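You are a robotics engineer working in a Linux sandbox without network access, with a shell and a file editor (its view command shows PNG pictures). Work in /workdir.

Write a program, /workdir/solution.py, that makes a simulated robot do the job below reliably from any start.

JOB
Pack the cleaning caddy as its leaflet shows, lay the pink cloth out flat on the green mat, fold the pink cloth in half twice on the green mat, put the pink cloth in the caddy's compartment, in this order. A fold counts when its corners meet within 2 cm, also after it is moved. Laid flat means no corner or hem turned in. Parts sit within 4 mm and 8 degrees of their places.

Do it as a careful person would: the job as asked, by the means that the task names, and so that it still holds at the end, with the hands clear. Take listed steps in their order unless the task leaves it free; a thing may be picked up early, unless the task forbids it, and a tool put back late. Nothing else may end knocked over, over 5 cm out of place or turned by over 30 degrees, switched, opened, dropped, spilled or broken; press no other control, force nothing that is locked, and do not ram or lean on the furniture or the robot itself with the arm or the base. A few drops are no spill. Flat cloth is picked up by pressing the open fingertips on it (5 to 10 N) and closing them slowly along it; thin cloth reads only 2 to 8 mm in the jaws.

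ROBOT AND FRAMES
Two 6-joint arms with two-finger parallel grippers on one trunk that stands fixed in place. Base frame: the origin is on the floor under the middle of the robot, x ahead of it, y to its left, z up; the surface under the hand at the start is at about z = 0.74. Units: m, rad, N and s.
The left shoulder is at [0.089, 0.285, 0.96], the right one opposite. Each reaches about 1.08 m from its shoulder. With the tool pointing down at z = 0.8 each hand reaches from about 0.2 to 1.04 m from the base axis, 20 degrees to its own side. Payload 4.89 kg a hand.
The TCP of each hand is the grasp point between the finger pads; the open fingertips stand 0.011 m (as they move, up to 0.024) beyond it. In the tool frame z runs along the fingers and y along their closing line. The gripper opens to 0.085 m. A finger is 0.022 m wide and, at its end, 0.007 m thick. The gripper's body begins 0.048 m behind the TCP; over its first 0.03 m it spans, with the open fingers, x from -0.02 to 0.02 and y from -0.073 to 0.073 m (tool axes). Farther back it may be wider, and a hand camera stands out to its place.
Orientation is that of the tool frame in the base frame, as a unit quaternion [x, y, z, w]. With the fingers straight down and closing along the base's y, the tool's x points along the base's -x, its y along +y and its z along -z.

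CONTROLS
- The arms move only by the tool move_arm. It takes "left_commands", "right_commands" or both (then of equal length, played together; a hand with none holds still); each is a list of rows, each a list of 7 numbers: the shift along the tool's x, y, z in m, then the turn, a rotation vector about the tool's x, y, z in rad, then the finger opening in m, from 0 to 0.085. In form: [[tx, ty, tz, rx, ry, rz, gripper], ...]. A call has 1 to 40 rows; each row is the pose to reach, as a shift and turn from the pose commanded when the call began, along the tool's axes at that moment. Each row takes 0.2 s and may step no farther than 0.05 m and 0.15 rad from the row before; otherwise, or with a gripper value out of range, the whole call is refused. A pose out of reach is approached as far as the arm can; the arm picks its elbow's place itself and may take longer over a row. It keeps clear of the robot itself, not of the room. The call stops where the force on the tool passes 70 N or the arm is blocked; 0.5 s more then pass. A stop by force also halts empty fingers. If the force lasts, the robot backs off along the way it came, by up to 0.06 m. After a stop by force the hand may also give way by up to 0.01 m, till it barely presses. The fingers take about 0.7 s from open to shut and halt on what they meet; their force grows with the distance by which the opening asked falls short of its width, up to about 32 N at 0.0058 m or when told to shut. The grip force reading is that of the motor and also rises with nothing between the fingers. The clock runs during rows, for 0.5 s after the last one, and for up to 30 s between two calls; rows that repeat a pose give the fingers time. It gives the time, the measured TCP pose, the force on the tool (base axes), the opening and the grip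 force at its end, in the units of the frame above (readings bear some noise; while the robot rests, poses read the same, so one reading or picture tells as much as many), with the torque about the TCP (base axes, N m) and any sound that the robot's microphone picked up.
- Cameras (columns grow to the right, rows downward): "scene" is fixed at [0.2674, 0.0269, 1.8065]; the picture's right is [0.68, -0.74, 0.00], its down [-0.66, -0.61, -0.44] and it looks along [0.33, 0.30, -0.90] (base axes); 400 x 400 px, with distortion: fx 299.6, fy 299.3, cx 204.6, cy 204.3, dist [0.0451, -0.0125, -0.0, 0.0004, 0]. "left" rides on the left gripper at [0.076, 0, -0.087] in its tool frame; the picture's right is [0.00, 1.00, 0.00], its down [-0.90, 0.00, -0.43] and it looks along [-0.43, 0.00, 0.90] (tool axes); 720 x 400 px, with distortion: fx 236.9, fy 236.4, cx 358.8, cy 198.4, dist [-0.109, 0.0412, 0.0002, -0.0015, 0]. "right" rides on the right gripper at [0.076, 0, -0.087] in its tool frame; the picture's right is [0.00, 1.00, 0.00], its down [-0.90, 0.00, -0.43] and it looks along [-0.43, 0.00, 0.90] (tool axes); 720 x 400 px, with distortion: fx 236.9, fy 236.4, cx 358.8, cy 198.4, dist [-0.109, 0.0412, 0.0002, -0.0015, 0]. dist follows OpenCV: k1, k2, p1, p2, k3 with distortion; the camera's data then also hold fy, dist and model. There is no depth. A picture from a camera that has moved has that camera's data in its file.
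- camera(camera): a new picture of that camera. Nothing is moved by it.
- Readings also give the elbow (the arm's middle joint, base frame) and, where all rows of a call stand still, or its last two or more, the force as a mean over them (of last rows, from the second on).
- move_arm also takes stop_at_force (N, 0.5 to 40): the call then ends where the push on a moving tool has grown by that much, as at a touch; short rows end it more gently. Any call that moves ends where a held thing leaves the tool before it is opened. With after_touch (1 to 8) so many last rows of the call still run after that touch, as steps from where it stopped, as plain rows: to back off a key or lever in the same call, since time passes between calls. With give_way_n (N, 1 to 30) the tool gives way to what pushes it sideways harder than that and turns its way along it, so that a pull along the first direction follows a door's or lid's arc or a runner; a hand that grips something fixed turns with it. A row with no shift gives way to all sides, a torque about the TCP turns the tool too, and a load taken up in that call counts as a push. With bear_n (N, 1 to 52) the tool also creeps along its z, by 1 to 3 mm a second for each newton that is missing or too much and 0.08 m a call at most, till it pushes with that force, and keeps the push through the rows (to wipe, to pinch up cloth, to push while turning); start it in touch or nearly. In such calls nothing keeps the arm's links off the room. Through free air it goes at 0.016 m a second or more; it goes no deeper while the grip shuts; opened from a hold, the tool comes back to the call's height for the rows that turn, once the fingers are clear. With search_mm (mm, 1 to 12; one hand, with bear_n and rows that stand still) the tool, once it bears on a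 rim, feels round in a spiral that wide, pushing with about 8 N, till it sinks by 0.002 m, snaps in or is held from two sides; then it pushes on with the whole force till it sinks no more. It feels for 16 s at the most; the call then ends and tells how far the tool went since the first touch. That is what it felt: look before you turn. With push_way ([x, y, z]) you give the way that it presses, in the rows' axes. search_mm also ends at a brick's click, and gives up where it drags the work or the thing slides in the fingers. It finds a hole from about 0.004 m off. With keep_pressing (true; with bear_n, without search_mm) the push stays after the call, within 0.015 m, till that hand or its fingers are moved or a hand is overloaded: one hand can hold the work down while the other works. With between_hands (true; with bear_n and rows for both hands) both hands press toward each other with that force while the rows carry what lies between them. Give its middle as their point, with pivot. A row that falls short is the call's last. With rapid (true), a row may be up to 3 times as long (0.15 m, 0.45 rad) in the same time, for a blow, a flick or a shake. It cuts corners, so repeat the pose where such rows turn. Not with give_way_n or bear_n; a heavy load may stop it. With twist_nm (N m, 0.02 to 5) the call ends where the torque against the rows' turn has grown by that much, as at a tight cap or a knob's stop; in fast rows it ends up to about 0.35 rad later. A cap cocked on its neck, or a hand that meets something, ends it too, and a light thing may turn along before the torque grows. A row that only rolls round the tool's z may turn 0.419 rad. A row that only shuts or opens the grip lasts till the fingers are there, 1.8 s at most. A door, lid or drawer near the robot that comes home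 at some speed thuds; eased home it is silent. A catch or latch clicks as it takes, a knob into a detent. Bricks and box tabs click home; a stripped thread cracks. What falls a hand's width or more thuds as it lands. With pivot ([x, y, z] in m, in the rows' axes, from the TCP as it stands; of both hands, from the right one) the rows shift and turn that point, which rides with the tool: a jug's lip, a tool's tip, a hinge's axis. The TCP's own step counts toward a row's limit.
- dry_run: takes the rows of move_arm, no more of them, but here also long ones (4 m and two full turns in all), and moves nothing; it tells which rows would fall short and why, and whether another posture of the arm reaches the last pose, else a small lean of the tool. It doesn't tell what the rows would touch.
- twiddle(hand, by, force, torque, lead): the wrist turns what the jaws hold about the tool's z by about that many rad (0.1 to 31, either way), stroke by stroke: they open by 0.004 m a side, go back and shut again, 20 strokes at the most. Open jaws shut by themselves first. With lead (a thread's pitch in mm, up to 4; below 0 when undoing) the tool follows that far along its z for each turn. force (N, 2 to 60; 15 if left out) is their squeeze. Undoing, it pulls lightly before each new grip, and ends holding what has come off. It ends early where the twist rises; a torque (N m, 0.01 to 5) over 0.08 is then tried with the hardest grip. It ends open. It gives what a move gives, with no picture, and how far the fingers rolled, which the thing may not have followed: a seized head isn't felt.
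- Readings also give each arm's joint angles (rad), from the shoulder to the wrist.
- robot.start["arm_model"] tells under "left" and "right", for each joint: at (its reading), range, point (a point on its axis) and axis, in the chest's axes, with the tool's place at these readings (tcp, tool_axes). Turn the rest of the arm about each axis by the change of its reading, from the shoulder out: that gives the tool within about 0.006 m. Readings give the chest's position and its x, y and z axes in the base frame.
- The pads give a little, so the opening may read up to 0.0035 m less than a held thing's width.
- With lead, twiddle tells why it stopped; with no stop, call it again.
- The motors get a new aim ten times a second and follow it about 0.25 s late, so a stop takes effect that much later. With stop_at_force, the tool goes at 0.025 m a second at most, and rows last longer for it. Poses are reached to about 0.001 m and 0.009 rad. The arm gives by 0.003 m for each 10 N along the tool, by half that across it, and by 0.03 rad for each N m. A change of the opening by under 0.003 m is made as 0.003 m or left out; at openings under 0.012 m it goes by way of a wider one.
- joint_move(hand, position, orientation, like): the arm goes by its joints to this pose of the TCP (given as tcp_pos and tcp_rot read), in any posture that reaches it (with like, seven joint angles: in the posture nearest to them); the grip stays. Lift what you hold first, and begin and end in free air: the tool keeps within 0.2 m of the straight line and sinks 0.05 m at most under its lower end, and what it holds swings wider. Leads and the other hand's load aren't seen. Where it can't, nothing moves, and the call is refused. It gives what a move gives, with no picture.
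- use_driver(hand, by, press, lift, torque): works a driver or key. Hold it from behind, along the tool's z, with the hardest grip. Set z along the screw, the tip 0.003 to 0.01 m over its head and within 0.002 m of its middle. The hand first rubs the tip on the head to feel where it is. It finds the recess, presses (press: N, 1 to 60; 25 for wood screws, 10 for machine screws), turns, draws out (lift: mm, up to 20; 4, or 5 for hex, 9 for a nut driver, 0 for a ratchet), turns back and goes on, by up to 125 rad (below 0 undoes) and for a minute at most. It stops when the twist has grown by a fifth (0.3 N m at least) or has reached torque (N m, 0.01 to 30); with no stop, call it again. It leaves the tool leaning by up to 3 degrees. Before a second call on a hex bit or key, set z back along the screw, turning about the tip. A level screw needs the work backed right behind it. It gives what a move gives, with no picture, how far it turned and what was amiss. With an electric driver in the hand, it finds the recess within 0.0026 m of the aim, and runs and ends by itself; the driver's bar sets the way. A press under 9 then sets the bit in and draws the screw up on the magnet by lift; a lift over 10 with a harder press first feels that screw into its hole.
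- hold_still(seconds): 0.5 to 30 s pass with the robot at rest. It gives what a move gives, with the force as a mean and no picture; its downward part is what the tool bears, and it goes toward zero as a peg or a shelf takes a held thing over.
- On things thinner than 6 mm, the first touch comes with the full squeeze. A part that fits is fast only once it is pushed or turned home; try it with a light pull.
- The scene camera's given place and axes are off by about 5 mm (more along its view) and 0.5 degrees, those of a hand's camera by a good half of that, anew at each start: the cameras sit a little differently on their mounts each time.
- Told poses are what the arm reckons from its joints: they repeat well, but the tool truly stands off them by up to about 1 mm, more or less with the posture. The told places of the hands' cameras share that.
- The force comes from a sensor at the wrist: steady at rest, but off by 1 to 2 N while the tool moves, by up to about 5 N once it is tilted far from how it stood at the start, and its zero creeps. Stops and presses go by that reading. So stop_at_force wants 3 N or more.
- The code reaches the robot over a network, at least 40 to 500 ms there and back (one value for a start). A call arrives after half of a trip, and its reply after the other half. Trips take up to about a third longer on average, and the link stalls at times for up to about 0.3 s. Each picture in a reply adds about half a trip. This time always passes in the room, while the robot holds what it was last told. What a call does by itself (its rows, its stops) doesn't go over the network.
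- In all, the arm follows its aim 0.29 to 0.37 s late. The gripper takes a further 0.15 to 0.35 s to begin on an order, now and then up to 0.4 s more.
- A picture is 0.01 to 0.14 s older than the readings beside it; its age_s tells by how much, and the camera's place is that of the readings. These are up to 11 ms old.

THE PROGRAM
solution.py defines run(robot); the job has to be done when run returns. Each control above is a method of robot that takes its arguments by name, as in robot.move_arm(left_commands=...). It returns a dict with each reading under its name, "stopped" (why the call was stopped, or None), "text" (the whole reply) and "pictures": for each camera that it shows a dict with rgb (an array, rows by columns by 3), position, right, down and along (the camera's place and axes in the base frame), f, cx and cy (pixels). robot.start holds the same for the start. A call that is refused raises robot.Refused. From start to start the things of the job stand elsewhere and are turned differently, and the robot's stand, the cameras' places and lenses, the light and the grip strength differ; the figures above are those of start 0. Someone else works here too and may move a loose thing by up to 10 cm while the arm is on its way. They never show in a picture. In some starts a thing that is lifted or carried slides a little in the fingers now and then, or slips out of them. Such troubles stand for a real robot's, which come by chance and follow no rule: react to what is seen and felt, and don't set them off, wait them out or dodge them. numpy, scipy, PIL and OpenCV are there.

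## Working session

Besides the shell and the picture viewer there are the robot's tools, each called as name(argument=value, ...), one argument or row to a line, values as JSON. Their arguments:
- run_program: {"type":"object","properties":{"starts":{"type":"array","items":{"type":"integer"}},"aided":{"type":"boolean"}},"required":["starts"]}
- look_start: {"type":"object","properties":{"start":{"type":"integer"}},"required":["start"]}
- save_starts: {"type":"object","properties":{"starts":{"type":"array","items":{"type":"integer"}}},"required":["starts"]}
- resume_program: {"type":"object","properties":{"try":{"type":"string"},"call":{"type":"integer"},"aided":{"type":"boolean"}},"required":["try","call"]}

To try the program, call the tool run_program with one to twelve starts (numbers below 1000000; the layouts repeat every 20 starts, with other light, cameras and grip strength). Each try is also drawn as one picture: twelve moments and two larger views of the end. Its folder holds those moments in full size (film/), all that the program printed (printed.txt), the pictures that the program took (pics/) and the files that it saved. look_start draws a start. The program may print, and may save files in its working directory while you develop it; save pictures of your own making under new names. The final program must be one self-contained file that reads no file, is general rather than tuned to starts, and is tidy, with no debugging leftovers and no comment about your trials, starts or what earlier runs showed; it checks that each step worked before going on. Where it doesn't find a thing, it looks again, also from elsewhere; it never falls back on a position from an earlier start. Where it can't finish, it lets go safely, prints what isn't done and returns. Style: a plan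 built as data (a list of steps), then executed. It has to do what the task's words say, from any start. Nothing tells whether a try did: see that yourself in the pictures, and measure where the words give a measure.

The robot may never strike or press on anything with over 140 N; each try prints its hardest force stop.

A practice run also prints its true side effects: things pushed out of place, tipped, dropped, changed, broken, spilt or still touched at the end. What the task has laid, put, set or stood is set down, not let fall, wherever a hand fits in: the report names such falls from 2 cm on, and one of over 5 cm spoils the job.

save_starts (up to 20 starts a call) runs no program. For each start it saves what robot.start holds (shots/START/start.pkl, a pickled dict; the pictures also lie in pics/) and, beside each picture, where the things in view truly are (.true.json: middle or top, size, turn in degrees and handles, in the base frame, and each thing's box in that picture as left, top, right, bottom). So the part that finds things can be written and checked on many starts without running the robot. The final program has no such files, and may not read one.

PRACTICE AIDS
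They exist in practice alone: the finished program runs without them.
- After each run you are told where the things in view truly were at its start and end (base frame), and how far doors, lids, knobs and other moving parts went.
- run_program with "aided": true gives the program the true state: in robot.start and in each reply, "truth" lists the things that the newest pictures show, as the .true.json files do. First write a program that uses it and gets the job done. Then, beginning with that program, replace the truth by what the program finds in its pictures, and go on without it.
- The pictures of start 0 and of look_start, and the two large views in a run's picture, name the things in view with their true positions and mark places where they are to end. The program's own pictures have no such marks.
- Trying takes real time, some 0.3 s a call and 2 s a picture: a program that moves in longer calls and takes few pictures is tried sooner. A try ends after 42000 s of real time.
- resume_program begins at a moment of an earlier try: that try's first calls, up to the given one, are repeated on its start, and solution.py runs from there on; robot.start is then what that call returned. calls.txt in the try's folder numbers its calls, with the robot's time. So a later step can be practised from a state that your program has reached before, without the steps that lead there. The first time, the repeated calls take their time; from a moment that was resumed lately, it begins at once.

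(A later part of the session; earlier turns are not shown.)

```bash
cd /workdir; ls; ls dev runs; cat dev/mk.sh; wc -l dev/*.py; cat dev/a_core.py
```

```text
__pycache__
dev
my
pics
runs
shots
solution.py
start0
dev:
a_core.py
b_room.py
base.py
c_sight.py
camlib.py
d_items.py
e1.py
e2.py
e3.py
e4.py
e5.py
e_common.py
f_bench.py
g_pack.py
h_outline.py
i_cloth.py
j_fold.py
mk.sh
mont.py
notes.py
off.py
r1.py
r2.py
r2b.py
snaps.py
t1.py
t10.py
t11.py
t12.py
t13.py
t14.py
t2.py
t3.py
t4.py
t5.py
t6.py
t7.py
t8.py
t9.py
truth.py
z_debug.py

runs:
002_start1
003_start0
004_start0
004_start10
005_start8
006_start19
007_start11
007_start14
007_start19
007_start39
008_start19
009_start19
010_start19
011_start19
012_start19
013_start19
014_start19
015_start19
016_start19
017_start0
017_start3
018_start1
018_start12
018_start13
018_start2
018_start5
018_start6
018_start7
018_start9
019_start104
019_start105
019_start111
019_start115
019_start117
019_start118
#!/bin/bash
cd /workdir/dev; cat a_core.py b_room.py c_sight.py d_items.py f_bench.py g_pack.py "$@" > ../solution.py; python3 -m pyflakes ../solution.py 2>/dev/null || python3 -m py_compile ../solution.py
   289 dev/a_core.py
    95 dev/b_room.py
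    62 dev/base.py
   134 dev/c_sight.py
    22 dev/camlib.py
   127 dev/d_items.py
    24 dev/e1.py
    90 dev/e2.py
    25 dev/e3.py
    21 dev/e4.py
    95 dev/e5.py
    72 dev/e_common.py
   103 dev/f_bench.py
   137 dev/g_pack.py
    77 dev/h_outline.py
   292 dev/i_cloth.py
    96 dev/j_fold.py
    14 dev/mont.py
     9 dev/notes.py
     8 dev/off.py
    12 dev/r1.py
    15 dev/r2.py
     9 dev/r2b.py
     9 dev/snaps.py
    11 dev/t1.py
    40 dev/t10.py
    28 dev/t11.py
    22 dev/t12.py
    13 dev/t13.py
    12 dev/t14.py
    15 dev/t2.py
    17 dev/t3.py
    17 dev/t4.py
    25 dev/t5.py
    12 dev/t6.py
    17 dev/t7.py
    38 dev/t8.py
    29 dev/t9.py
     7 dev/truth.py
    55 dev/z_debug.py
  2195 total
import itertools
from collections import namedtuple

import cv2
import numpy as np
from scipy import ndimage
from scipy.optimize import least_squares
from scipy.spatial.transform import Rotation as Rot

MAT_Z = 0.74
OPEN = 0.085
HANDS = ('left', 'right')
SIDE = {'left': 1.0, 'right': -1.0}
OTHER = {'left': 'right', 'right': 'left'}
UP = np.array([0.0, 0.0, 1.0])
CAMERA = np.array([0.076, 0.0, -0.087])


class Trouble(Exception):
    """A step did not work out."""


class NoWay(Trouble):
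    """A hand cannot get to where it should."""


# ---------------------------------------------------------------- geometry

def unit(v):
    v = np.asarray(v, float)
    return v / max(np.linalg.norm(v), 1e-9)


def heading(angle):
    return np.array([np.cos(angle), np.sin(angle)])


def angle_of(v):
    return float(np.arctan2(v[1], v[0]))


def wrap(angle):
    return (angle + np.pi) % (2 * np.pi) - np.pi


def cross2(a, b):
    return a[..., 0] * b[..., 1] - a[..., 1] * b[..., 0]


def at(xy, z):
    return np.array([xy[0], xy[1], z])


def down(yaw=0.0, pitch=0.0):
    """Fingers down, the camera on the side opposite to `yaw`; `pitch` swings the fingers toward `yaw`."""
    return Rot.from_euler('z', yaw) * Rot.from_euler('y', -pitch) * Rot.from_quat([0, 1, 0, 0])


def yaw_of(turn):
    across = turn.apply([0, 1, 0])
    return float(np.arctan2(-across[0], across[1]))


def split_turn(start, end):
    """A turn as a swing about the vertical, which never passes the wrist's end stop, and a tipping of the tool."""
    yaws = yaw_of(start), yaw_of(end)
    tilts = [Rot.from_euler('z', -yaw) * turn for yaw, turn in zip(yaws, (start, end))]
    return yaws[0], tilts[0], yaws[1] - yaws[0], (tilts[0].inv() * tilts[1]).as_rotvec()


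def tip_reach(opening):
    """How far the fingertips stand beyond the TCP."""
    return float(np.interp(opening, [0.0, 0.02, 0.04, 0.06, OPEN], [0.0243, 0.024, 0.0225, 0.019, 0.011]))


# ---------------------------------------------------------------- pictures

class Picture:
    """A camera picture with its projection."""

    def __init__(self, data):
        self.rgb = np.asarray(data['rgb'])
        self.position = np.array(data['position'], float)
        self.axes = Rot.from_matrix(np.array([data['right'], data['down'], data['along']], float).T).as_matrix()
        self.focal = np.array([data['f'], data.get('fy', data['f'])], float)
        self.centre = np.array([data['cx'], data['cy']], float)
        self.dist = np.array(data.get('dist', np.zeros(5)), float)

    def project(self, points):
        """Pixels of base-frame points; points outside the lens's field land far off the picture."""
        q = (np.asarray(points, float) - self.position) @ self.axes
        depth = np.maximum(q[..., 2], 1e-6)
        x, y = np.clip(q[..., 0] / depth, -4, 4), np.clip(q[..., 1] / depth, -4, 4)
        k1, k2, p1, p2, k3 = self.dist
        r2 = x * x + y * y
        gain = np.maximum(1 + r2 * (k1 + r2 * (k2 + r2 * k3)), 0.5)
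        return np.stack([x * gain + 2 * p1 * x * y + p2 * (r2 + 2 * x * x),
                         y * gain + p1 * (r2 + 2 * y * y) + 2 * p2 * x * y], -1) * self.focal + self.centre

    def rays(self, pixels):
        lens = np.array([[self.focal[0], 0, self.centre[0]], [0, self.focal[1], self.centre[1]], [0, 0, 1]])
        flat = cv2.undistortPointsIter(np.asarray(pixels, float).reshape(-1, 1, 2), lens, self.dist, None, None,
                                       (cv2.TERM_CRITERIA_COUNT, 30, 0)).reshape(-1, 2)
        return np.c_[flat, np.ones(len(flat))] @ self.axes.T

    def on_level(self, pixels, z):
        """Where the pixels' rays meet the level plane at height z."""
        rays = self.rays(pixels)
        return (self.position + rays * (z - self.position[2]) / np.minimum(rays[:, 2:], -1e-3))[:, :2]

    def sample(self, layer, points, outside=0.0):
        """Values of a picture layer at base-frame points."""
        pixels = self.project(points).astype(np.float32)
        shape = pixels.shape[:-1]
        pixels = pixels.reshape(shape[0], -1, 2)
        values = cv2.remap(layer, pixels[..., 0], pixels[..., 1], cv2.INTER_LINEAR, borderValue=(outside,) * 3)
        return values.reshape(shape + layer.shape[2:])


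class Grid:
    """A level raster of the bench: rows run along x, columns along y."""

    def __init__(self, middle, half, cell):
        self.cell = cell
        self.low = np.asarray(middle, float)[:2] - half
        counts = np.ceil(2 * np.broadcast_to(half, 2) / cell).astype(int) + 1
        self.xy = self.low + cell * np.stack(np.meshgrid(*map(np.arange, counts), indexing='ij'), -1)

    def points(self, z):
        return np.dstack([self.xy, np.full(self.xy.shape[:2], z)])

    def outline(self, mask):
        """The outline of the mask's largest patch, counter-clockwise, in metres."""
        contours, _ = cv2.findContours(mask.astype(np.uint8), cv2.RETR_EXTERNAL, cv2.CHAIN_APPROX_NONE)
        line = self.low + self.cell * max(contours, key=cv2.contourArea)[:, 0, ::-1]
        return line if cross2(line, np.roll(line, -1, 0)).sum() > 0 else line[::-1]

    def value(self, layer, xy):
        index = np.moveaxis((np.asarray(xy) - self.low) / self.cell, -1, 0)
        return ndimage.map_coordinates(np.asarray(layer, np.float32), index.reshape(2, -1), order=1).reshape(index.shape[1:])


# ---------------------------------------------------------------- arms

class Arm:
    """Kinematics of one arm, for many poses at once."""

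    def __init__(self, model, chest, chest_axes):
        to_base = np.array(chest_axes, float).T
        self.moving = [i for i, axis in enumerate(model['axis']) if np.any(axis)]
        self.zero = np.array(model['at'])[self.moving]
        self.limits = np.array(model['range'])[self.moving]
        self.points = np.array(model['point'])[self.moving] @ to_base.T + chest
        self.axes = np.array([unit(model['axis'][i]) for i in self.moving]) @ to_base.T
        self.tcp = to_base @ model['tcp'] + chest
        self.tool = Rot.from_matrix(to_base @ np.array(model['tool_axes']).T).as_matrix()

    def forward(self, angles):
        """Joint points, joint axes, TCP and tool axes for each row of joint angles."""
        turn, shift = np.tile(np.eye(3), (len(angles), 1, 1)), np.zeros((len(angles), 3))
        points, axes = [], []
        for point, axis, change in zip(self.points, self.axes, (angles - self.zero).T):
            points.append(turn @ point + shift)
            axes.append(turn @ axis)
            turn = turn @ Rot.from_rotvec(change[:, None] * axis).as_matrix()
            shift = points[-1] - turn @ point
        return np.stack(points, 1), np.stack(axes, 1), turn @ self.tcp + shift, turn @ self.tool

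    def solve(self, positions, turns):
        """Joint angles for TCP poses in the working posture, and whether each is reached with room to spare."""
        positions = np.atleast_2d(positions)
        turns = np.broadcast_to(turns.as_matrix(), (len(positions), 3, 3))
        angles = np.tile(self.zero, (len(positions), 1))
        for _ in range(30):
            points, axes, tcp, tool = self.forward(angles)
            miss = np.c_[positions - tcp, 0.3 * Rot.from_matrix(turns @ tool.transpose(0, 2, 1)).as_rotvec()]
            lever = np.dstack([np.cross(axes, tcp[:, None] - points), 0.3 * axes])
            step = np.linalg.solve(lever @ lever.transpose(0, 2, 1) + 1e-4 * np.eye(6), lever @ miss[..., None])[..., 0]
            angles = angles + step / np.maximum(1, np.abs(step).max(1, keepdims=True) / 0.35)
        angles[:, 5] = wrap(angles[:, 5])
        spare = np.array([0.1, 0.1, 0.25, 0.1, 0.1, 0.12])
        inside = ((angles > self.limits[:, 0] + spare) & (angles < self.limits[:, 1] - spare)).all(1)
        return angles, inside & (np.linalg.norm(miss, axis=1) < 5e-4) & (np.sin(angles[:, 4]) > 0.3)

    def reaches(self, position, turn):
        return bool(self.solve(position, turn)[1].all())

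    def link_balls(self, angles):
        """Balls (centres, radii) that cover the elbow, the forearm and the wrist."""
        points = self.forward(angles)[0]
        spans = [(2, 3, (0, 0.25, 0.5, 0.75), 0.055), (3, 4, (-0.16, 0.2, 0.6, 1.0), 0.046), (4, 5, (0.5, 1.0), 0.046)]
        centres = [points[:, a] + t * (points[:, b] - points[:, a]) for a, b, shares, _ in spans for t in shares]
        return np.stack(centres, 1), np.array([radius for _, _, shares, radius in spans for _ in shares])


def hand_balls(opening):
    """Balls (tool-frame centres, radii) that cover the gripper and its camera."""
    half, tip = opening / 2, tip_reach(opening)
    balls = [(0, 0, z, 0.04) for z in (-0.11, -0.14, -0.17, -0.2, -0.24)]
    balls += [(0, 0, -0.07, 0.026), (0.081, 0, -0.097, 0.019), (0.055, 0, -0.11, 0.01)]
    balls += [(-0.043, 0, z, 0.019) for z in (-0.092, -0.112)]
    for s in (-1, 1):
        elbow = np.array([half + 0.019, tip - 0.051])
        shoulder = np.array([np.interp(opening, [0, 0.04, OPEN], [0.055, 0.063, 0.061]), tip - 0.097])
        balls += [(x, s * (half + 0.0055), tip - z, 0.007) for x in (-0.006, 0.006) for z in (0.007, 0.018, 0.03)]
        balls += [(x, s * y, z, 0.011) for x in (-0.006, 0.006) for y, z in np.linspace(elbow, shoulder, 4)]
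        balls += [(0, s * 0.022, -0.075, 0.023), (0, s * (half / 2 + 0.012), tip - 0.06, 0.018)]
    balls = np.array(balls)
    return balls[:, :3], balls[:, 3]


class Rig:
    """The robot, moved by base-frame poses."""

    def __init__(self, robot):
        self.robot = robot
        self.reading = robot.start
        self.grip = {hand: OPEN for hand in HANDS}
        chest = np.array(self.reading['chest position'], float)
        self.arms = {hand: Arm(self.reading['arm_model'][hand], chest, self.reading['chest axes']) for hand in HANDS}

    def position(self, hand):
        return np.array(self.reading[hand + '_tcp_pos'], float)

    def turn(self, hand):
        return Rot.from_quat(self.reading[hand + '_tcp_rot'])

    def width(self, hand):
        return self.reading[hand + '_grip_width']

    def force(self, hand):
        return np.array(self.reading[hand + '_contact_force'], float)

    def send(self, rows, **options):
        """Plays tool-frame rows ({hand: rows}) and tells why they stopped, if they did."""
        commands = {hand + '_commands': np.asarray(rows[hand], float).tolist() for hand in rows}
        self.reading = self.robot.move_arm(**commands, **options)
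        for hand in rows:
            self.grip[hand] = float(rows[hand][-1][6])
        return self.reading['stopped']

    def trace(self, ways, step=0.045, spin=0.14):
        """Cuts way points ({hand: [(position, turn, opening), ...]}) into short steps, in time with each other.

        A turn or opening of None stays as it is. Each list begins with the hand's present pose.
        """
        poses = {hand: [(self.position(hand), self.turn(hand), self.grip[hand])] for hand in ways}
        for stage in zip(*ways.values()):
            legs, count = {}, 1
            for hand, (position, turn, opening) in zip(ways, stage):
                p, r, g = poses[hand][-1]
                yaw, tilt, swing, tip = split_turn(r, r if turn is None else turn)
                legs[hand] = (p, np.asarray(position, float) - p, yaw, tilt, swing, tip, g if opening is None else opening)
                count = max(count, np.linalg.norm(legs[hand][1]) / step, (abs(swing) + np.linalg.norm(tip)) / spin)
            for hand, (p, shift, yaw, tilt, swing, tip, opening) in legs.items():
                poses[hand] += [(p + t * shift, Rot.from_euler('z', yaw + t * swing) * tilt * Rot.from_rotvec(t * tip), opening)
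                                for t in np.linspace(0, 1, int(np.ceil(count)) + 1)[1:]]
        return poses

    def follow(self, ways, step=0.045, spin=0.14, rest=0, **options):
        """Leads the hands together through their way points. Returns the reason of a stop, or None."""
        poses = {hand: way + way[-1:] * rest for hand, way in self.trace(ways, step, spin).items()}
        first, total = 1, len(next(iter(poses.values())))
        while first < total:
            rows = {}
            for hand, way in poses.items():
                origin, back = way[first - 1][0], way[first - 1][1].inv()
                rows[hand] = np.array([[*back.apply(p - origin), *(back * r).as_rotvec(), g] for p, r, g in way[first:first + 40]])
            turned = np.max([np.linalg.norm(block[:, 3:6], axis=1) for block in rows.values()], axis=0)
            count = int(np.argmax(turned > 2.6)) or len(turned)
            stopped = self.send({hand: block[:count] for hand, block in rows.items()}, **options)
            if stopped:
                return stopped
            first += count
        return None

    def go(self, hand, position, turn=None, opening=None, **options):
        return self.follow({hand: [(position, turn, opening)]}, **options)

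    def fingers(self, hands, openings, **options):
        """Works the fingers through these openings, one a row, while the tools stand."""
        return self.send({hand: [[0, 0, 0, 0, 0, 0, opening] for opening in openings] for hand in hands}, **options)


def remount(picture, turn, shift):
    """Corrects a picture's pose by a small turn and shift in the camera's own axes."""
    picture.position = picture.position + picture.axes @ shift
    picture.axes = picture.axes @ turn.as_matrix()
```

```bash
cd /workdir; cat dev/b_room.py dev/c_sight.py
```

```text
# ---------------------------------------------------------------- the room

class Cylinder:
    """A round thing: the middle of its foot, its axis, radius and length."""

    def __init__(self, foot, axis, radius, length):
        self.foot, self.axis, self.radius, self.length = np.asarray(foot, float), unit(axis), radius, length

    def distance(self, points):
        along = (points - self.foot) @ self.axis
        radial = np.linalg.norm(points - self.foot - along[..., None] * self.axis, axis=-1) - self.radius
        axial = np.abs(along - self.length / 2) - self.length / 2
        return np.hypot(np.maximum(radial, 0), np.maximum(axial, 0)) + np.minimum(np.maximum(radial, axial), 0)


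class Caddy:
    """The caddy's place: its own x runs from the front to the back, its y toward the wells."""

    HALF = np.array([0.103, 0.165])
    RIM_Z, FOAM_Z, FLOOR_Z = MAT_Z + 0.03, MAT_Z + 0.03, MAT_Z + 0.005
    COMPARTMENT, COMPARTMENT_HALF = np.array([0.0, -0.062]), 0.099

    def __init__(self, middle, yaw):
        self.middle, self.yaw = np.asarray(middle, float), yaw

    def place(self, own):
        own = np.asarray(own, float)
        return self.middle + own[..., :1] * heading(self.yaw) + own[..., 1:2] * heading(self.yaw + np.pi / 2)

    def own(self, xy):
        return (xy[..., :2] - self.middle) @ np.array([heading(self.yaw), heading(self.yaw + np.pi / 2)]).T

    def distance(self, points):
        outside = np.concatenate([np.abs(self.own(points)) - self.HALF, points[..., 2:] - self.RIM_Z], -1)
        return np.linalg.norm(np.maximum(outside, 0), axis=-1) + np.minimum(outside.max(-1), 0)


class Room:
    """What the arms have to keep clear of."""

    def __init__(self, wall_y, boards_x):
        self.wall_y, self.boards_x = wall_y, boards_x
        self.things = {}

    def clearance(self, centres, radii, skip=()):
        """The least gap between the balls of each pose and the room."""
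        x, y, z = np.moveaxis(centres, -1, 0)
        gaps = [self.wall_y - 0.012 - y, z - MAT_Z + 0.004,
                np.maximum(0.95 * (self.boards_x - x) + 0.3 * (z - MAT_Z), z - MAT_Z - 0.28)]
        gaps += [thing.distance(centres) for name, thing in self.things.items() if name not in skip]
        return (np.min(gaps, axis=0) - radii).min(-1)


def body_balls(rig, hand, positions, turns, opening, load=None):
    """The balls of the hand, its load and its arm at these poses, and whether each pose is reached."""
    angles, reached = rig.arms[hand].solve(positions, turns)
    own, radii = hand_balls(opening)
    if load is not None:
        own, radii = np.r_[own, load[0]], np.r_[radii, load[1]]
    centres = np.atleast_2d(positions)[:, None] + own @ np.swapaxes(turns.as_matrix(), -1, -2)
    links, link_radii = rig.arms[hand].link_balls(angles)
    return np.concatenate([centres, links], 1), np.r_[radii, link_radii + 0.015], reached


def room_for(rig, room, hand, positions, turns, opening, load=None, skip=()):
    """The clearance at each of these poses; a pose out of reach has none."""
    centres, radii, reached = body_balls(rig, hand, positions, turns, opening, load)
    return np.where(reached, room.clearance(centres, radii, skip), -1.0)


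def travel(rig, room, hand, position, turn, opening=None, load=None, skip=()):
    """Takes the hand to a pose by the simplest clear way: straight, higher up, or farther from the wall."""
    here, position = rig.position(hand), np.asarray(position, float)
    width = rig.grip[hand] if opening is None else max(opening, rig.grip[hand])
    options = []
    for rise, aside in [(r, a) for a in (0, 0.08, 0.16, 0.25) for r in (0, 0.04, 0.09, 0.15)]:
        level, limit = max(here[2], position[2]) + rise, max(here[1], position[1]) - aside
        way = [(at(here, level), None), ((here[0], min(here[1], limit), level), None),
               ((position[0], min(position[1], limit), level), turn), (at(position, level), turn), (position, turn)]
        way = [(p, r, opening) for i, (p, r) in enumerate(way)
               if i == 2 or np.linalg.norm(np.subtract(p, way[i - 1][0] if i else here)) > 1e-3]
        poses = rig.trace({hand: way}, step=0.02)[hand]
        gaps = room_for(rig, room, hand, np.array([p for p, _, _ in poses]), Rot.concatenate([r for _, r, _ in poses]),
                        width, load, skip)
        options.append((gaps[1:].min() - min(0.012, gaps[0] - 0.002, gaps[-1] - 0.002), way))
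        if options[-1][0] >= 0:
            break
    margin, way = max(options, key=lambda option: option[0])
    if margin < -0.008:
        raise NoWay('no clear way for the %s hand' % hand)
    stopped = rig.follow({hand: way})
    if stopped:
        raise Trouble(stopped)


# ---------------------------------------------------------------- seeing the bench

MAT_RGB = np.array([0.375, 0.5, 0.43], np.float32)


class View(Picture):
    """A picture of the left hand's camera, with its colours set right by the mat and the gripper masked out."""

    def __init__(self, data, tcp, turn, opening, mat_rgb=None):
        super().__init__(data)
        raw = cv2.GaussianBlur(self.rgb.astype(np.float32), (0, 0), 0.6) + 1
        red, blue = raw[..., 0] / raw[..., 1], raw[..., 2] / raw[..., 1]
        mat = (red > 0.55) & (red < 0.85) & (blue > red) & (blue < 1.0) & (raw[..., 1] > 45)
        self.mat_rgb = np.median(raw[mat], axis=0) if mat.mean() > 0.06 or mat_rgb is None else mat_rgb
        self.colour = (raw * MAT_RGB / self.mat_rgb).astype(np.float32)
        self.hue, self.saturation, self.light = np.moveaxis(cv2.cvtColor(self.colour, cv2.COLOR_RGB2HSV), -1, 0)
        self.clear = self.past_gripper(tcp, turn, opening)

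    def past_gripper(self, tcp, turn, opening):
        """1 where the view is not blocked by the gripper."""
        rows, columns = self.rgb.shape[:2]
        pixels = np.stack(np.meshgrid(np.arange(1.5, columns, 4), np.arange(1.5, rows, 4)), -1)
        rays = self.rays(pixels)
        rays /= np.linalg.norm(rays, axis=1, keepdims=True)
        own, radii = hand_balls(opening)
        centres = tcp + turn.apply(own) - self.position
        ahead = (own[:, 2] > -0.08)
        along = rays @ centres[ahead].T
        blocked = ((centres[ahead] ** 2).sum(1) - along ** 2 < (radii[ahead] + 0.003) ** 2).any(1)
        return cv2.resize(1 - blocked.reshape(pixels.shape[:2]).astype(np.float32), (columns, rows))

    def paint(self, hue, spread, least):
        """How much each pixel shows a colour of this hue and at least this saturation, from 0 to 1."""
        off = np.abs((self.hue - hue + 180) % 360 - 180)
        return (np.clip(0.5 + (spread - off) / (0.6 * spread), 0, 1) * np.clip(0.5 + (self.saturation - least) / (0.5 * least), 0, 1)
                * np.clip(self.light / 0.03 - 1.5, 0, 1)).astype(np.float32)

    def mat(self):
        return self.paint(146, 28, 0.13) * (self.saturation < 0.42) * (self.light > 0.24)


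def mat_bounds(view):
    """The mat's front and left edge and the foot of the leaflet behind the caddy, or None."""
    grid = Grid((0.7, 0.15), np.array([0.5, 0.75]), 0.002)
    mat = view.sample(view.mat() * view.clear, grid.points(MAT_Z)) > 0.5
    x, y = grid.xy[:, 0, 0], grid.xy[0, :, 1]
    along, across = x[mat.sum(1) * grid.cell > 0.25], y[mat.sum(0) * grid.cell > 0.1]
    if not len(along) or not len(across):
        return None
    behind = x[mat[:, np.abs(y - across.max() + 0.27) < 0.17].sum(1) * grid.cell > 0.12]
    return (along.min(), across.max(), behind.max()) if len(behind) else None


def spot_caddy(view):
    """The caddy's rough place: where a grey slab of its size has mat all around it."""
    grid = Grid((0.7, 0.4), 0.48, 0.004)
    points = grid.points(MAT_Z + 0.02)
    seen = view.sample(view.clear, points)
    mat = view.sample(view.mat(), points) * seen
    grey = view.sample(((view.light < 0.62) & (view.saturation < 0.3)).astype(np.float32), points) * seen * (1 - mat)
    stamp = Grid((0, 0), 0.24, grid.cell)
    best = (0.0, None)
    for yaw in np.radians(np.arange(-40, 41, 2.5)):
        outside = (np.abs(Caddy((0, 0), yaw).own(stamp.xy)) - Caddy.HALF).max(-1)
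        inner, outer = [(band / band.sum()).astype(np.float32) for band in (outside < -0.002, (outside > 0.004) & (outside < 0.022))]
        score = (cv2.filter2D(grey - mat, -1, inner, borderType=cv2.BORDER_CONSTANT)
                 + cv2.filter2D(mat - 0.5 * grey, -1, outer, borderType=cv2.BORDER_CONSTANT))
        if score.max() > best[0]:
            best = (score.max(), Caddy(grid.xy[np.unravel_index(np.argmax(score), score.shape)], yaw))
    return best[1] if best[0] > 1.0 else None


def caddy_edges(view, caddy, reach):
    """Where the caddy's sides border on the mat: rows of pixel column and row, height, axis and side."""
    green = np.ascontiguousarray(view.colour[..., 1] - view.colour[..., 0])
    mat, offsets, found = view.mat() * view.clear, np.arange(-reach - 0.004, reach + 0.004, 0.00025), []
    for axis, side in [(a, s) for a in (0, 1) for s in (-1, 1)]:
        z = MAT_Z if side * caddy.own(view.position)[axis] > Caddy.HALF[axis] else Caddy.RIM_Z
        along = np.arange(0.012 - Caddy.HALF[1 - axis], Caddy.HALF[1 - axis] - 0.011, 0.006)
        own = np.zeros((len(along), len(offsets), 2))
        own[..., axis], own[..., 1 - axis] = side * (Caddy.HALF[axis] + offsets), along[:, None]
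        points = np.dstack([caddy.place(own), np.full(own.shape[:2], z)])
        profile = ndimage.gaussian_filter1d(view.sample(green, points), 1, axis=0)
        rise = ndimage.gaussian_filter1d(profile, 3, axis=1, order=1)
        rows, peak = np.arange(len(along)), 16 + np.argmax(rise[:, 16:-16], axis=1)
        on_mat, grey = view.sample(mat, points), view.sample(view.clear * (view.light < 0.62), points)
        good = ((on_mat[rows, peak + 10] > 0.6) & (on_mat[rows, peak - 12] < 0.4) & (grey[rows, peak - 12] > 0.9)
                & (np.abs(profile[rows, peak - 12]) < 0.05) & (peak > 16) & (peak < len(offsets) - 17))
        found += [(*pixel, z, axis, side) for pixel in view.project(points[rows, peak])[good]]
    return np.array(found).reshape(-1, 5)


def edge_misses(view, caddy, edges, mount=np.zeros(6)):
    """By how many pixels, roughly, the edges lie off the caddy's sides, if the camera sits off by `mount`."""
    turn = view.axes @ Rot.from_rotvec(mount[:3]).as_matrix() @ view.axes.T
    origin, rays = view.position + view.axes @ mount[3:], view.rays(edges[:, :2]) @ turn.T
    depth = (edges[:, 2] - origin[2]) / rays[:, 2]
    own = caddy.own(origin + rays * depth[:, None])
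    axis = edges[:, 3].astype(int)
    return (edges[:, 4] * own[np.arange(len(own)), axis] - Caddy.HALF[axis]) * view.focal[0] / depth


def fit_caddy(views, caddy, calibrate=False):
    """The caddy's exact place from these views, or None if they do not show it near its assumed place.

    With `calibrate` the camera's seat on the gripper is fitted too; it is returned, and the views are corrected by it.
    """
    mount = Rot.identity(), np.zeros(3)
    for reach in (0.016, 0.005, 0.003):
        edges = [(view, caddy_edges(view, caddy, reach)) for view in views]
        edges = [(view, rows) for view, rows in edges if len(rows)]
        if not edges:
            return None

        def misses(p):
            seat = p[3:] if calibrate else np.zeros(6)
            moved = Caddy(caddy.middle + p[:2], caddy.yaw + p[2])
            return np.concatenate([edge_misses(view, moved, rows, seat) for view, rows in edges]
                                  + [p[:3] * [30, 30, 5], seat * np.repeat([100, 200], 3)])

        fit = least_squares(misses, np.zeros(9 if calibrate else 3), loss='cauchy', f_scale=150 * reach, x_scale=1e-3)
        caddy = Caddy(caddy.middle + fit.x[:2], caddy.yaw + fit.x[2])
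        if calibrate:
            step = Rot.from_rotvec(fit.x[3:6]), fit.x[6:]
            mount = mount[0] * step[0], mount[1] + mount[0].apply(step[1])
            for view in views:
                remount(view, *step)
    axes = np.concatenate([rows[:, 3] for _, rows in edges])
    agreeing = np.abs(fit.fun[:len(axes)]) < 1.0
    if min((agreeing & (axes == 0)).sum(), (agreeing & (axes == 1)).sum()) < 10:
        return None
    return (caddy, mount) if calibrate else caddy
```

```bash
cd /workdir; cat dev/d_items.py dev/f_bench.py dev/g_pack.py
```

```text
# ---------------------------------------------------------------- seeing the things to pack

Item = namedtuple('Item', 'name well paint grips bands')
Item.radius = property(lambda item: max(radius for _, radius, _ in item.bands))
Item.height = property(lambda item: item.bands[-1][0])
COLOURED, PLAIN = 1, 2

# As the leaflet shows them: the well's place in the caddy, the colour (hue, spread, least saturation),
# the heights to grip at and the shape (top, radius and look of each band, from the foot up).
ITEMS = (
    Item('alcohol bottle', (0.066, 0.130), (215, 20, 0.36), (0.058,),
         ((0.008, 0.0165, PLAIN), (0.063, 0.017, COLOURED), (0.07, 0.0165, PLAIN), (0.083, 0.009, COLOURED),
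          (0.098, 0.003, COLOURED))),
    Item('contact cleaner can', (0.066, 0.072), (2, 13, 0.36), (0.07, 0.085),
         ((0.079, 0.0185, COLOURED), (0.081, 0.019, PLAIN), (0.103, 0.0163, COLOURED))),
    Item('swab tube', (0.0, 0.130), (126, 12, 0.26), (0.065, 0.08),
         ((0.005, 0.014, PLAIN), (0.073, 0.0147, COLOURED), (0.079, 0.015, PLAIN), (0.089, 0.016, COLOURED))),
    Item('flux pen', (0.0, 0.072), (50, 13, 0.36), (0.075, 0.1),
         ((0.011, 0.0085, PLAIN), (0.091, 0.0085, COLOURED), (0.118, 0.006, PLAIN))),
    Item('grease pot', (-0.066, 0.130), (268, 22, 0.2), (0.055,),
         ((0.004, 0.0205, PLAIN), (0.033, 0.0205, COLOURED), (0.039, 0.0205, PLAIN), (0.049, 0.022, COLOURED))),
    Item('solder tube', (-0.066, 0.072), (26, 11, 0.36), (0.065, 0.08),
         ((0.005, 0.0105, PLAIN), (0.071, 0.011, COLOURED), (0.077, 0.011, PLAIN), (0.086, 0.0115, COLOURED))),
)


def shape_of(item, foot, axis=UP):
    return Cylinder(foot, axis, item.radius, item.height)


class Matcher:
    """Compares the outline that an item would have in some pose with a view."""

    def __init__(self, view, item, around):
        self.view, self.item = view, item
        paint = view.paint(*item.paint)
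        rims = np.concatenate(self.rims(around))
        size = np.array(paint.shape[::-1])
        margin = 0.35 * np.ptp(np.clip(rims, 0, size), axis=0).max() + 8
        self.low = np.clip(rims.min(0) - margin, 0, size - 2).astype(int)
        high = np.clip(rims.max(0) + margin, self.low + 2, size).astype(int)
        self.zoom = int(np.clip(360 / (high - self.low).max(), 1, 6))

        def crop(layer):
            return cv2.resize(layer[self.low[1]:high[1], self.low[0]:high[0]].astype(np.float32), None, fx=self.zoom, fy=self.zoom)

        mat = (1 - paint) * view.mat()
        other = 1 - paint - mat
        self.clear, self.paint = crop(view.clear), crop(paint * view.clear)
        self.worth = {COLOURED: crop((paint - mat - 0.25 * other) * view.clear),
                      PLAIN: crop((0.4 * other - mat - 0.4 * paint) * view.clear)}

    def rims(self, shape):
        """The pixels of the lower and upper rim of each band."""
        first = unit(np.cross(shape.axis, [0.6, 0.7, 0.3]))
        angles = np.linspace(0, 2 * np.pi, 24, endpoint=False)[:, None]
        ring = np.cos(angles) * first + np.sin(angles) * np.cross(shape.axis, first)
        bottoms = (0,) + tuple(band[0] for band in self.item.bands)
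        return self.view.project([np.concatenate([shape.foot + z * shape.axis + radius * ring for z in (bottom, top)])
                                  for bottom, (top, radius, _) in zip(bottoms, self.item.bands)])

    def looks(self, shape):
        """Which band's look each pixel would show, the nearer bands drawn over the farther."""
        drawn = np.zeros(self.clear.shape, np.uint8)
        eye = (self.view.position - shape.foot) @ shape.axis
        for (top, _, look), rim in sorted(zip(self.item.bands, self.rims(shape)), key=lambda pair: -abs(eye - pair[0][0])):
            corners = np.clip(((rim - self.low + 0.5) * self.zoom - 0.5) * 16, -1e6, 1e6).astype(np.int32)
            cv2.fillConvexPoly(drawn, cv2.convexHull(corners), look, cv2.LINE_8, 4)
        return drawn

    def score(self, shape):
        drawn = self.looks(shape)
        return float(sum(worth[drawn == look].sum() for look, worth in self.worth.items()))

    def agreement(self, shape):
        """How well the item's colour in the view and in the drawing overlap, from 0 to 1."""
        drawn = self.looks(shape) == COLOURED
        return float(self.paint[drawn].sum() / (self.clear[drawn].sum() + self.paint[~drawn].sum() + 20 * self.zoom ** 2))

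    def fit(self, posed, count, step=0.008):
        """The best of the shapes posed(p), where p holds `count` lengths that begin at zero."""
        moves = np.array([move for move in itertools.product((-1, 0, 1), repeat=count) if 0 < np.count_nonzero(move) < 3])
        best, score = np.zeros(count), self.score(posed(np.zeros(count)))
        for _ in range(40):
            scores = [self.score(posed(best + step * move)) for move in moves]
            if max(scores) > score:
                best, score = best + step * moves[np.argmax(scores)], max(scores)
            elif step > 0.0003:
                step /= 2
            else:
                break
        return posed(best)


def standing(item, xy, z):
    return lambda p: shape_of(item, at(xy + p, z))


def lying(item, xy, z, angle):
    def posed(p):
        axis = at(heading(angle + 2 * p[2] / item.height), 0)
        return shape_of(item, at(xy + p[:2], z + item.radius) - axis * item.height / 2, axis)
    return posed


def spot_item(view, item, floor_at):
    """The item's pose if this view shows it, else None; floor_at(xy) is the height of what it could stand on there."""
    patches = cv2.morphologyEx((view.paint(*item.paint) * view.clear > 0.6).astype(np.uint8), cv2.MORPH_CLOSE, np.ones((5, 5)))
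    _, _, stats, middles = cv2.connectedComponentsWithStats(cv2.morphologyEx(patches, cv2.MORPH_OPEN, np.ones((3, 3))))
    best = (0.5, None)
    for index in 1 + np.argsort(-stats[1:, cv2.CC_STAT_AREA])[:4]:
        xy = view.on_level(middles[index], MAT_Z + item.height / 2)[0]
        floor = floor_at(xy)
        scale = view.focal[0] / np.linalg.norm(at(xy, MAT_Z + item.height / 2) - view.position)
        if floor is not None and stats[index, cv2.CC_STAT_AREA] > (0.009 * scale) ** 2:
            best = max(best, refit(view, item, shape_of(item, at(xy, floor))), key=lambda pair: pair[0])
        if best[0] > 0.75:
            break
    return best[1]


def refit(view, item, shape, step=0.008):
    """How well the item fits the view when standing near this place, and where it stands then."""
    shape = Matcher(view, item, shape).fit(standing(item, shape.foot[:2], shape.foot[2]), 2, step)
    return Matcher(view, item, shape).agreement(shape), shape


# ---------------------------------------------------------------- knowing the bench

PARKED = {'left': (0.42, 0.32, 1.1), 'right': (0.45, -0.3, 1.05)}

# Lookouts: the TCP's shift from the mat's front left corner, its height, yaw and pitch.
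LOOKOUTS = (((0.1, -0.28), 1.1, 0.0, 0.1), ((0.12, -0.48), 1.08, 0.0, 0.0), ((0.2, -0.3), 1.06, -1.3, -0.4),
            ((0.15, -0.45), 1.06, 1.2, 0.0), ((0.05, -0.18), 1.04, -0.4, -0.1))

# Close views of the caddy from all sides, by which the camera is calibrated: the same, from the caddy's middle.
CLOSE_VIEWS = (((0.0, 0.0), 0.9, 0.0, 0.0), ((-0.02, 0.02), 0.9, -1.57, -0.6), ((-0.08, 0.0), 0.92, -2.5, -0.2),
               ((-0.04, -0.02), 0.92, 1.2, 0.1))


class Bench:
    """What the robot has seen of the bench."""

    def __init__(self, rig):
        self.rig = rig
        self.mount = Rot.identity(), np.zeros(3)
        self.mat_rgb = self.corner = self.room = self.zone = self.view = self.cloth = None
        self.packed = set()

    @property
    def caddy(self):
        return self.room.things['caddy']

    def look(self):
        rig = self.rig
        data = rig.robot.camera(camera='left')['pictures']['left']
        view = View(data, rig.position('left'), rig.turn('left'), rig.width('left'), self.mat_rgb)
        remount(view, *self.mount)
        self.mat_rgb = view.mat_rgb
        return view

    def views(self, origin, lookouts, load=None):
        """Yields a view from each of the lookouts that the left hand can get to."""
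        for shift, z, yaw, pitch in lookouts:
            try:
                travel(self.rig, self.room, 'left', at(origin + shift, z), down(yaw, pitch), OPEN if load is None else None, load)
            except NoWay:
                continue
            yield self.look()

    def floor_at(self, xy):
        """The height of what a thing would stand on here, or None off the mat's part within reach."""
        if not (self.corner[0] - 0.05 < xy[0] < self.room.boards_x + 0.04 and self.corner[1] - 0.82 < xy[1] < self.corner[1] + 0.04):
            return None
        return MAT_Z

    def note_items(self, view):
        """Notes the loose items that this view shows and returns their names."""
        seen = {item.name: spot_item(view, item, self.floor_at) for item in ITEMS if item.name not in self.packed}
        seen = {name: shape for name, shape in seen.items() if shape is not None}
        self.room.things.update(seen)
        return set(seen)

    def note_caddy(self, view, anywhere=False):
        """Notes the caddy's place if this view shows it: near where it was or, in a wide view, anywhere."""
        rough = spot_caddy(view) if anywhere else self.caddy
        caddy = rough and fit_caddy([view], rough)
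        if caddy:
            self.room.things['caddy'] = caddy
            self.room.things.update({item.name: self.seat_of(item) for item in ITEMS if item.name in self.packed})
        return bool(caddy)

    def seat_of(self, item):
        return shape_of(item, at(self.caddy.place(item.well), Caddy.FLOOR_Z))

    def find_caddy(self, load=None):
        if not any(self.note_caddy(view, anywhere=True) for view in self.views(self.corner, LOOKOUTS, load)):
            raise Trouble('the caddy is not to be seen')

    def find_items(self, names):
        missing = set(names)
        for view in self.views(self.corner, LOOKOUTS if missing else ()):
            missing -= self.note_items(view)
            if not missing:
                break
        return missing


def survey(bench):
    """Finds the mat, the caddy and the items, and calibrates the camera on the caddy."""
    rig = bench.rig
    for shift, pitch in (((0, 0, 0), 0.25), ((-0.04, -0.1, 0.06), 0.15), ((0.06, 0.0, 0.08), 0.05)):
        rig.follow({'left': [(np.add(PARKED['left'], shift), down(0, pitch), OPEN)], 'right': [(PARKED['right'], down(), OPEN)]})
        view = bench.look()
        bounds = mat_bounds(view)
        if bounds:
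            break
    else:
        raise Trouble('the mat is not to be seen')
    bench.corner = np.array(bounds[:2])
    bench.room = Room(bounds[1] + 0.021, bounds[2] - 0.03)
    bench.note_items(view)
    bench.find_caddy()
    bench.find_items(item.name for item in ITEMS if item.name not in bench.room.things)
    fitted = fit_caddy(list(bench.views(bench.caddy.middle, CLOSE_VIEWS)), bench.caddy, calibrate=True)
    if not fitted:
        raise Trouble('the caddy is not where it was seen')
    bench.room.things['caddy'], bench.mount = fitted


# ---------------------------------------------------------------- packing

Grasp = namedtuple('Grasp', 'position turn well_turn opening rise')
YAWS = np.radians(np.arange(-150, 151, 10))


def choose_grasp(bench, item):
    """The grip on the standing item, and the hand's turn at its well, that leave the most room at both places."""
    foot, opening = bench.room.things[item.name].foot, 2 * item.radius + 0.014
    best = (-np.inf, None)
    for grip, pitch in itertools.product(item.grips, (0, -0.2, -0.35, -0.5, -0.65, -0.8, 0.2, 0.35, 0.5)):
        turns = Rot.concatenate([down(yaw, pitch) for yaw in YAWS])
        hold = grip * UP - turns.apply(UP) * (tip_reach(2 * item.radius) - 0.02)
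        gaps = []
        for base, width in ((foot, opening), (bench.seat_of(item).foot, opening - 0.006)):
            low, high = [room_for(bench.rig, bench.room, 'left', base + hold + rise * UP, turns, width, skip=[item.name])
                         for rise in (0, 0.14)]
            gaps.append(np.minimum(np.minimum(low, high), 0.012))
        least = np.minimum(gaps[0][:, None], gaps[1])
        score = (least + 0.3 * (gaps[0][:, None] + gaps[1]) - 0.0006 * np.abs(YAWS[:, None] - YAWS)
                 - 0.0001 * np.abs(YAWS) - 0.003 * abs(pitch))
        i, j = np.unravel_index(np.argmax(score), score.shape)
        if score[i, j] > best[0] and least[i, j] > -0.01:
            best = score[i, j], Grasp(foot + hold[i], turns[int(i)], turns[int(j)], opening, (item.height - grip + 0.05) * UP)
        if best[0] > 0.0185:
            break
    if best[1] is None:
        raise Trouble('no room to grip the %s' % item.name)
    return best[1]


def approach(bench, item):
    """Brings the open fingers round the item, following it if it has been moved, and returns the grasp."""
    rig, things = bench.rig, bench.room.things
    for _ in range(5):
        if item.name not in things and bench.find_items([item.name]):
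            raise Trouble('the %s is not to be seen' % item.name)
        grasp, planned = choose_grasp(bench, item), things[item.name].foot
        travel(rig, bench.room, 'left', grasp.position + grasp.rise, grasp.turn, grasp.opening)
        if item.name not in bench.note_items(bench.look()):
            del things[item.name]
            continue
        shift = things[item.name].foot - planned
        if np.linalg.norm(shift) > 0.007:
            continue
        grasp = grasp._replace(position=grasp.position + shift)
        rig.go('left', grasp.position + grasp.rise - 0.015 * UP, grasp.turn)
        if not rig.go('left', grasp.position, grasp.turn, step=0.005, stop_at_force=8):
            if Matcher(bench.look(), item, things[item.name]).agreement(things[item.name]) > 0.5:
                return grasp
        rig.go('left', grasp.position + grasp.rise, grasp.turn, step=0.025)
    raise Trouble('could not get the fingers round the %s' % item.name)


class Held:
    """An item in the left hand."""

    def __init__(self, rig, item, shape):
        self.rig, self.item, self.width = rig, item, rig.width('left')
        to_tool = rig.turn('left').inv()
        self.foot = to_tool.apply(shape.foot - rig.position('left')) * [1, 0, 1]
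        heights = np.linspace(0.6 * item.radius, item.height - item.radius, 4)
        self.balls = self.foot + heights[:, None] * to_tool.apply(shape.axis), np.full(4, item.radius)

    def foot_z(self):
        return (self.rig.position('left') + self.rig.turn('left').apply(self.foot))[2]

    def tcp_for(self, xy, z, turn):
        return at(xy, z) - turn.apply(self.foot)

    def check(self):
        if abs(self.rig.width('left') - self.width) > 0.0035:
            raise Trouble('the %s has slipped from the fingers' % self.item.name)


def push_into_well(bench, held, turn):
    """Lowers the item into its well, feeling for it where it meets the rim. Tells whether it went home."""
    rig, aim = bench.rig, bench.caddy.place(held.item.well)
    for attempt in range(4):
        rig.go('left', held.tcp_for(aim, Caddy.RIM_Z + 0.008, turn), turn, step=0.02)
        free = rig.force('left')
        if attempt == 3:
            rig.fingers(['left'], [rig.grip['left']] * 3, bear_n=12, search_mm=9, push_way=turn.inv().apply(-UP).tolist())
        else:
            rig.go('left', held.tcp_for(aim, Caddy.FLOOR_Z - 0.003, turn), turn, step=0.004, stop_at_force=8)
        if held.foot_z() > Caddy.FLOOR_Z + 0.003:
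            rig.go('left', rig.position('left') - 0.003 * UP, rest=2)
            if (rig.force('left') - free)[2] < 3:
                rig.go('left', rig.position('left') - (held.foot_z() - Caddy.FLOOR_Z + 0.003) * UP, step=0.004, stop_at_force=10)
        held.check()
        if held.foot_z() < Caddy.FLOOR_Z + 0.01:
            return True
        aim = aim + 0.0015 * unit((rig.force('left') - free)[:2])
    return False


def pack(bench, item):
    rig, room = bench.rig, bench.room
    grasp = approach(bench, item)
    stood = room.things.pop(item.name)
    rig.fingers(['left'], [2 * item.radius - 0.007])
    if abs(rig.width('left') - 2 * item.radius + 0.002) > 0.005:
        rig.fingers(['left'], [grasp.opening])
        rig.go('left', grasp.position + grasp.rise, step=0.025)
        raise Trouble('the fingers have missed the %s' % item.name)
    held = Held(rig, item, stood)
    rig.go('left', grasp.position + 0.05 * UP, step=0.025)
    held.check()

    def hover(z):
        position = held.tcp_for(bench.caddy.place(item.well), z, grasp.well_turn)
        travel(rig, room, 'left', position, grasp.well_turn, load=held.balls)
        held.check()

    hover(MAT_Z + 0.14)
    if not bench.note_caddy(bench.look()):
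        if not any(bench.note_caddy(view) for view in bench.views(bench.caddy.middle, [((-0.03, 0.0), 1.0, 0.0, 0.0)], held.balls)):
            bench.find_caddy(held.balls)
        hover(MAT_Z + 0.14)
    seated = push_into_well(bench, held, grasp.well_turn)
    if not seated:
        rig.go('left', rig.position('left') + 0.05 * UP, step=0.025)
        travel(rig, room, 'left', grasp.position + 0.03 * UP, grasp.turn, load=held.balls)
        rig.go('left', grasp.position - 0.004 * UP, step=0.004, stop_at_force=4)
    rig.fingers(['left'], [grasp.opening - 0.006])
    rig.go('left', rig.position('left') + grasp.rise, step=0.025)
    if not seated:
        raise Trouble('the %s does not go into its well' % item.name)
    seat = bench.seat_of(item)
    agreement, shape = refit(bench.look(), item, seat, 0.002)
    log('   seated check', item.name, round(agreement, 2), ((shape.foot - seat.foot) * 1000).round(1))
    if agreement < 0.4 or np.linalg.norm(shape.foot - seat.foot) > 0.012:
        raise Trouble('the %s is not seen in its well' % item.name)
    bench.packed.add(item.name)
    room.things[item.name] = seat
```

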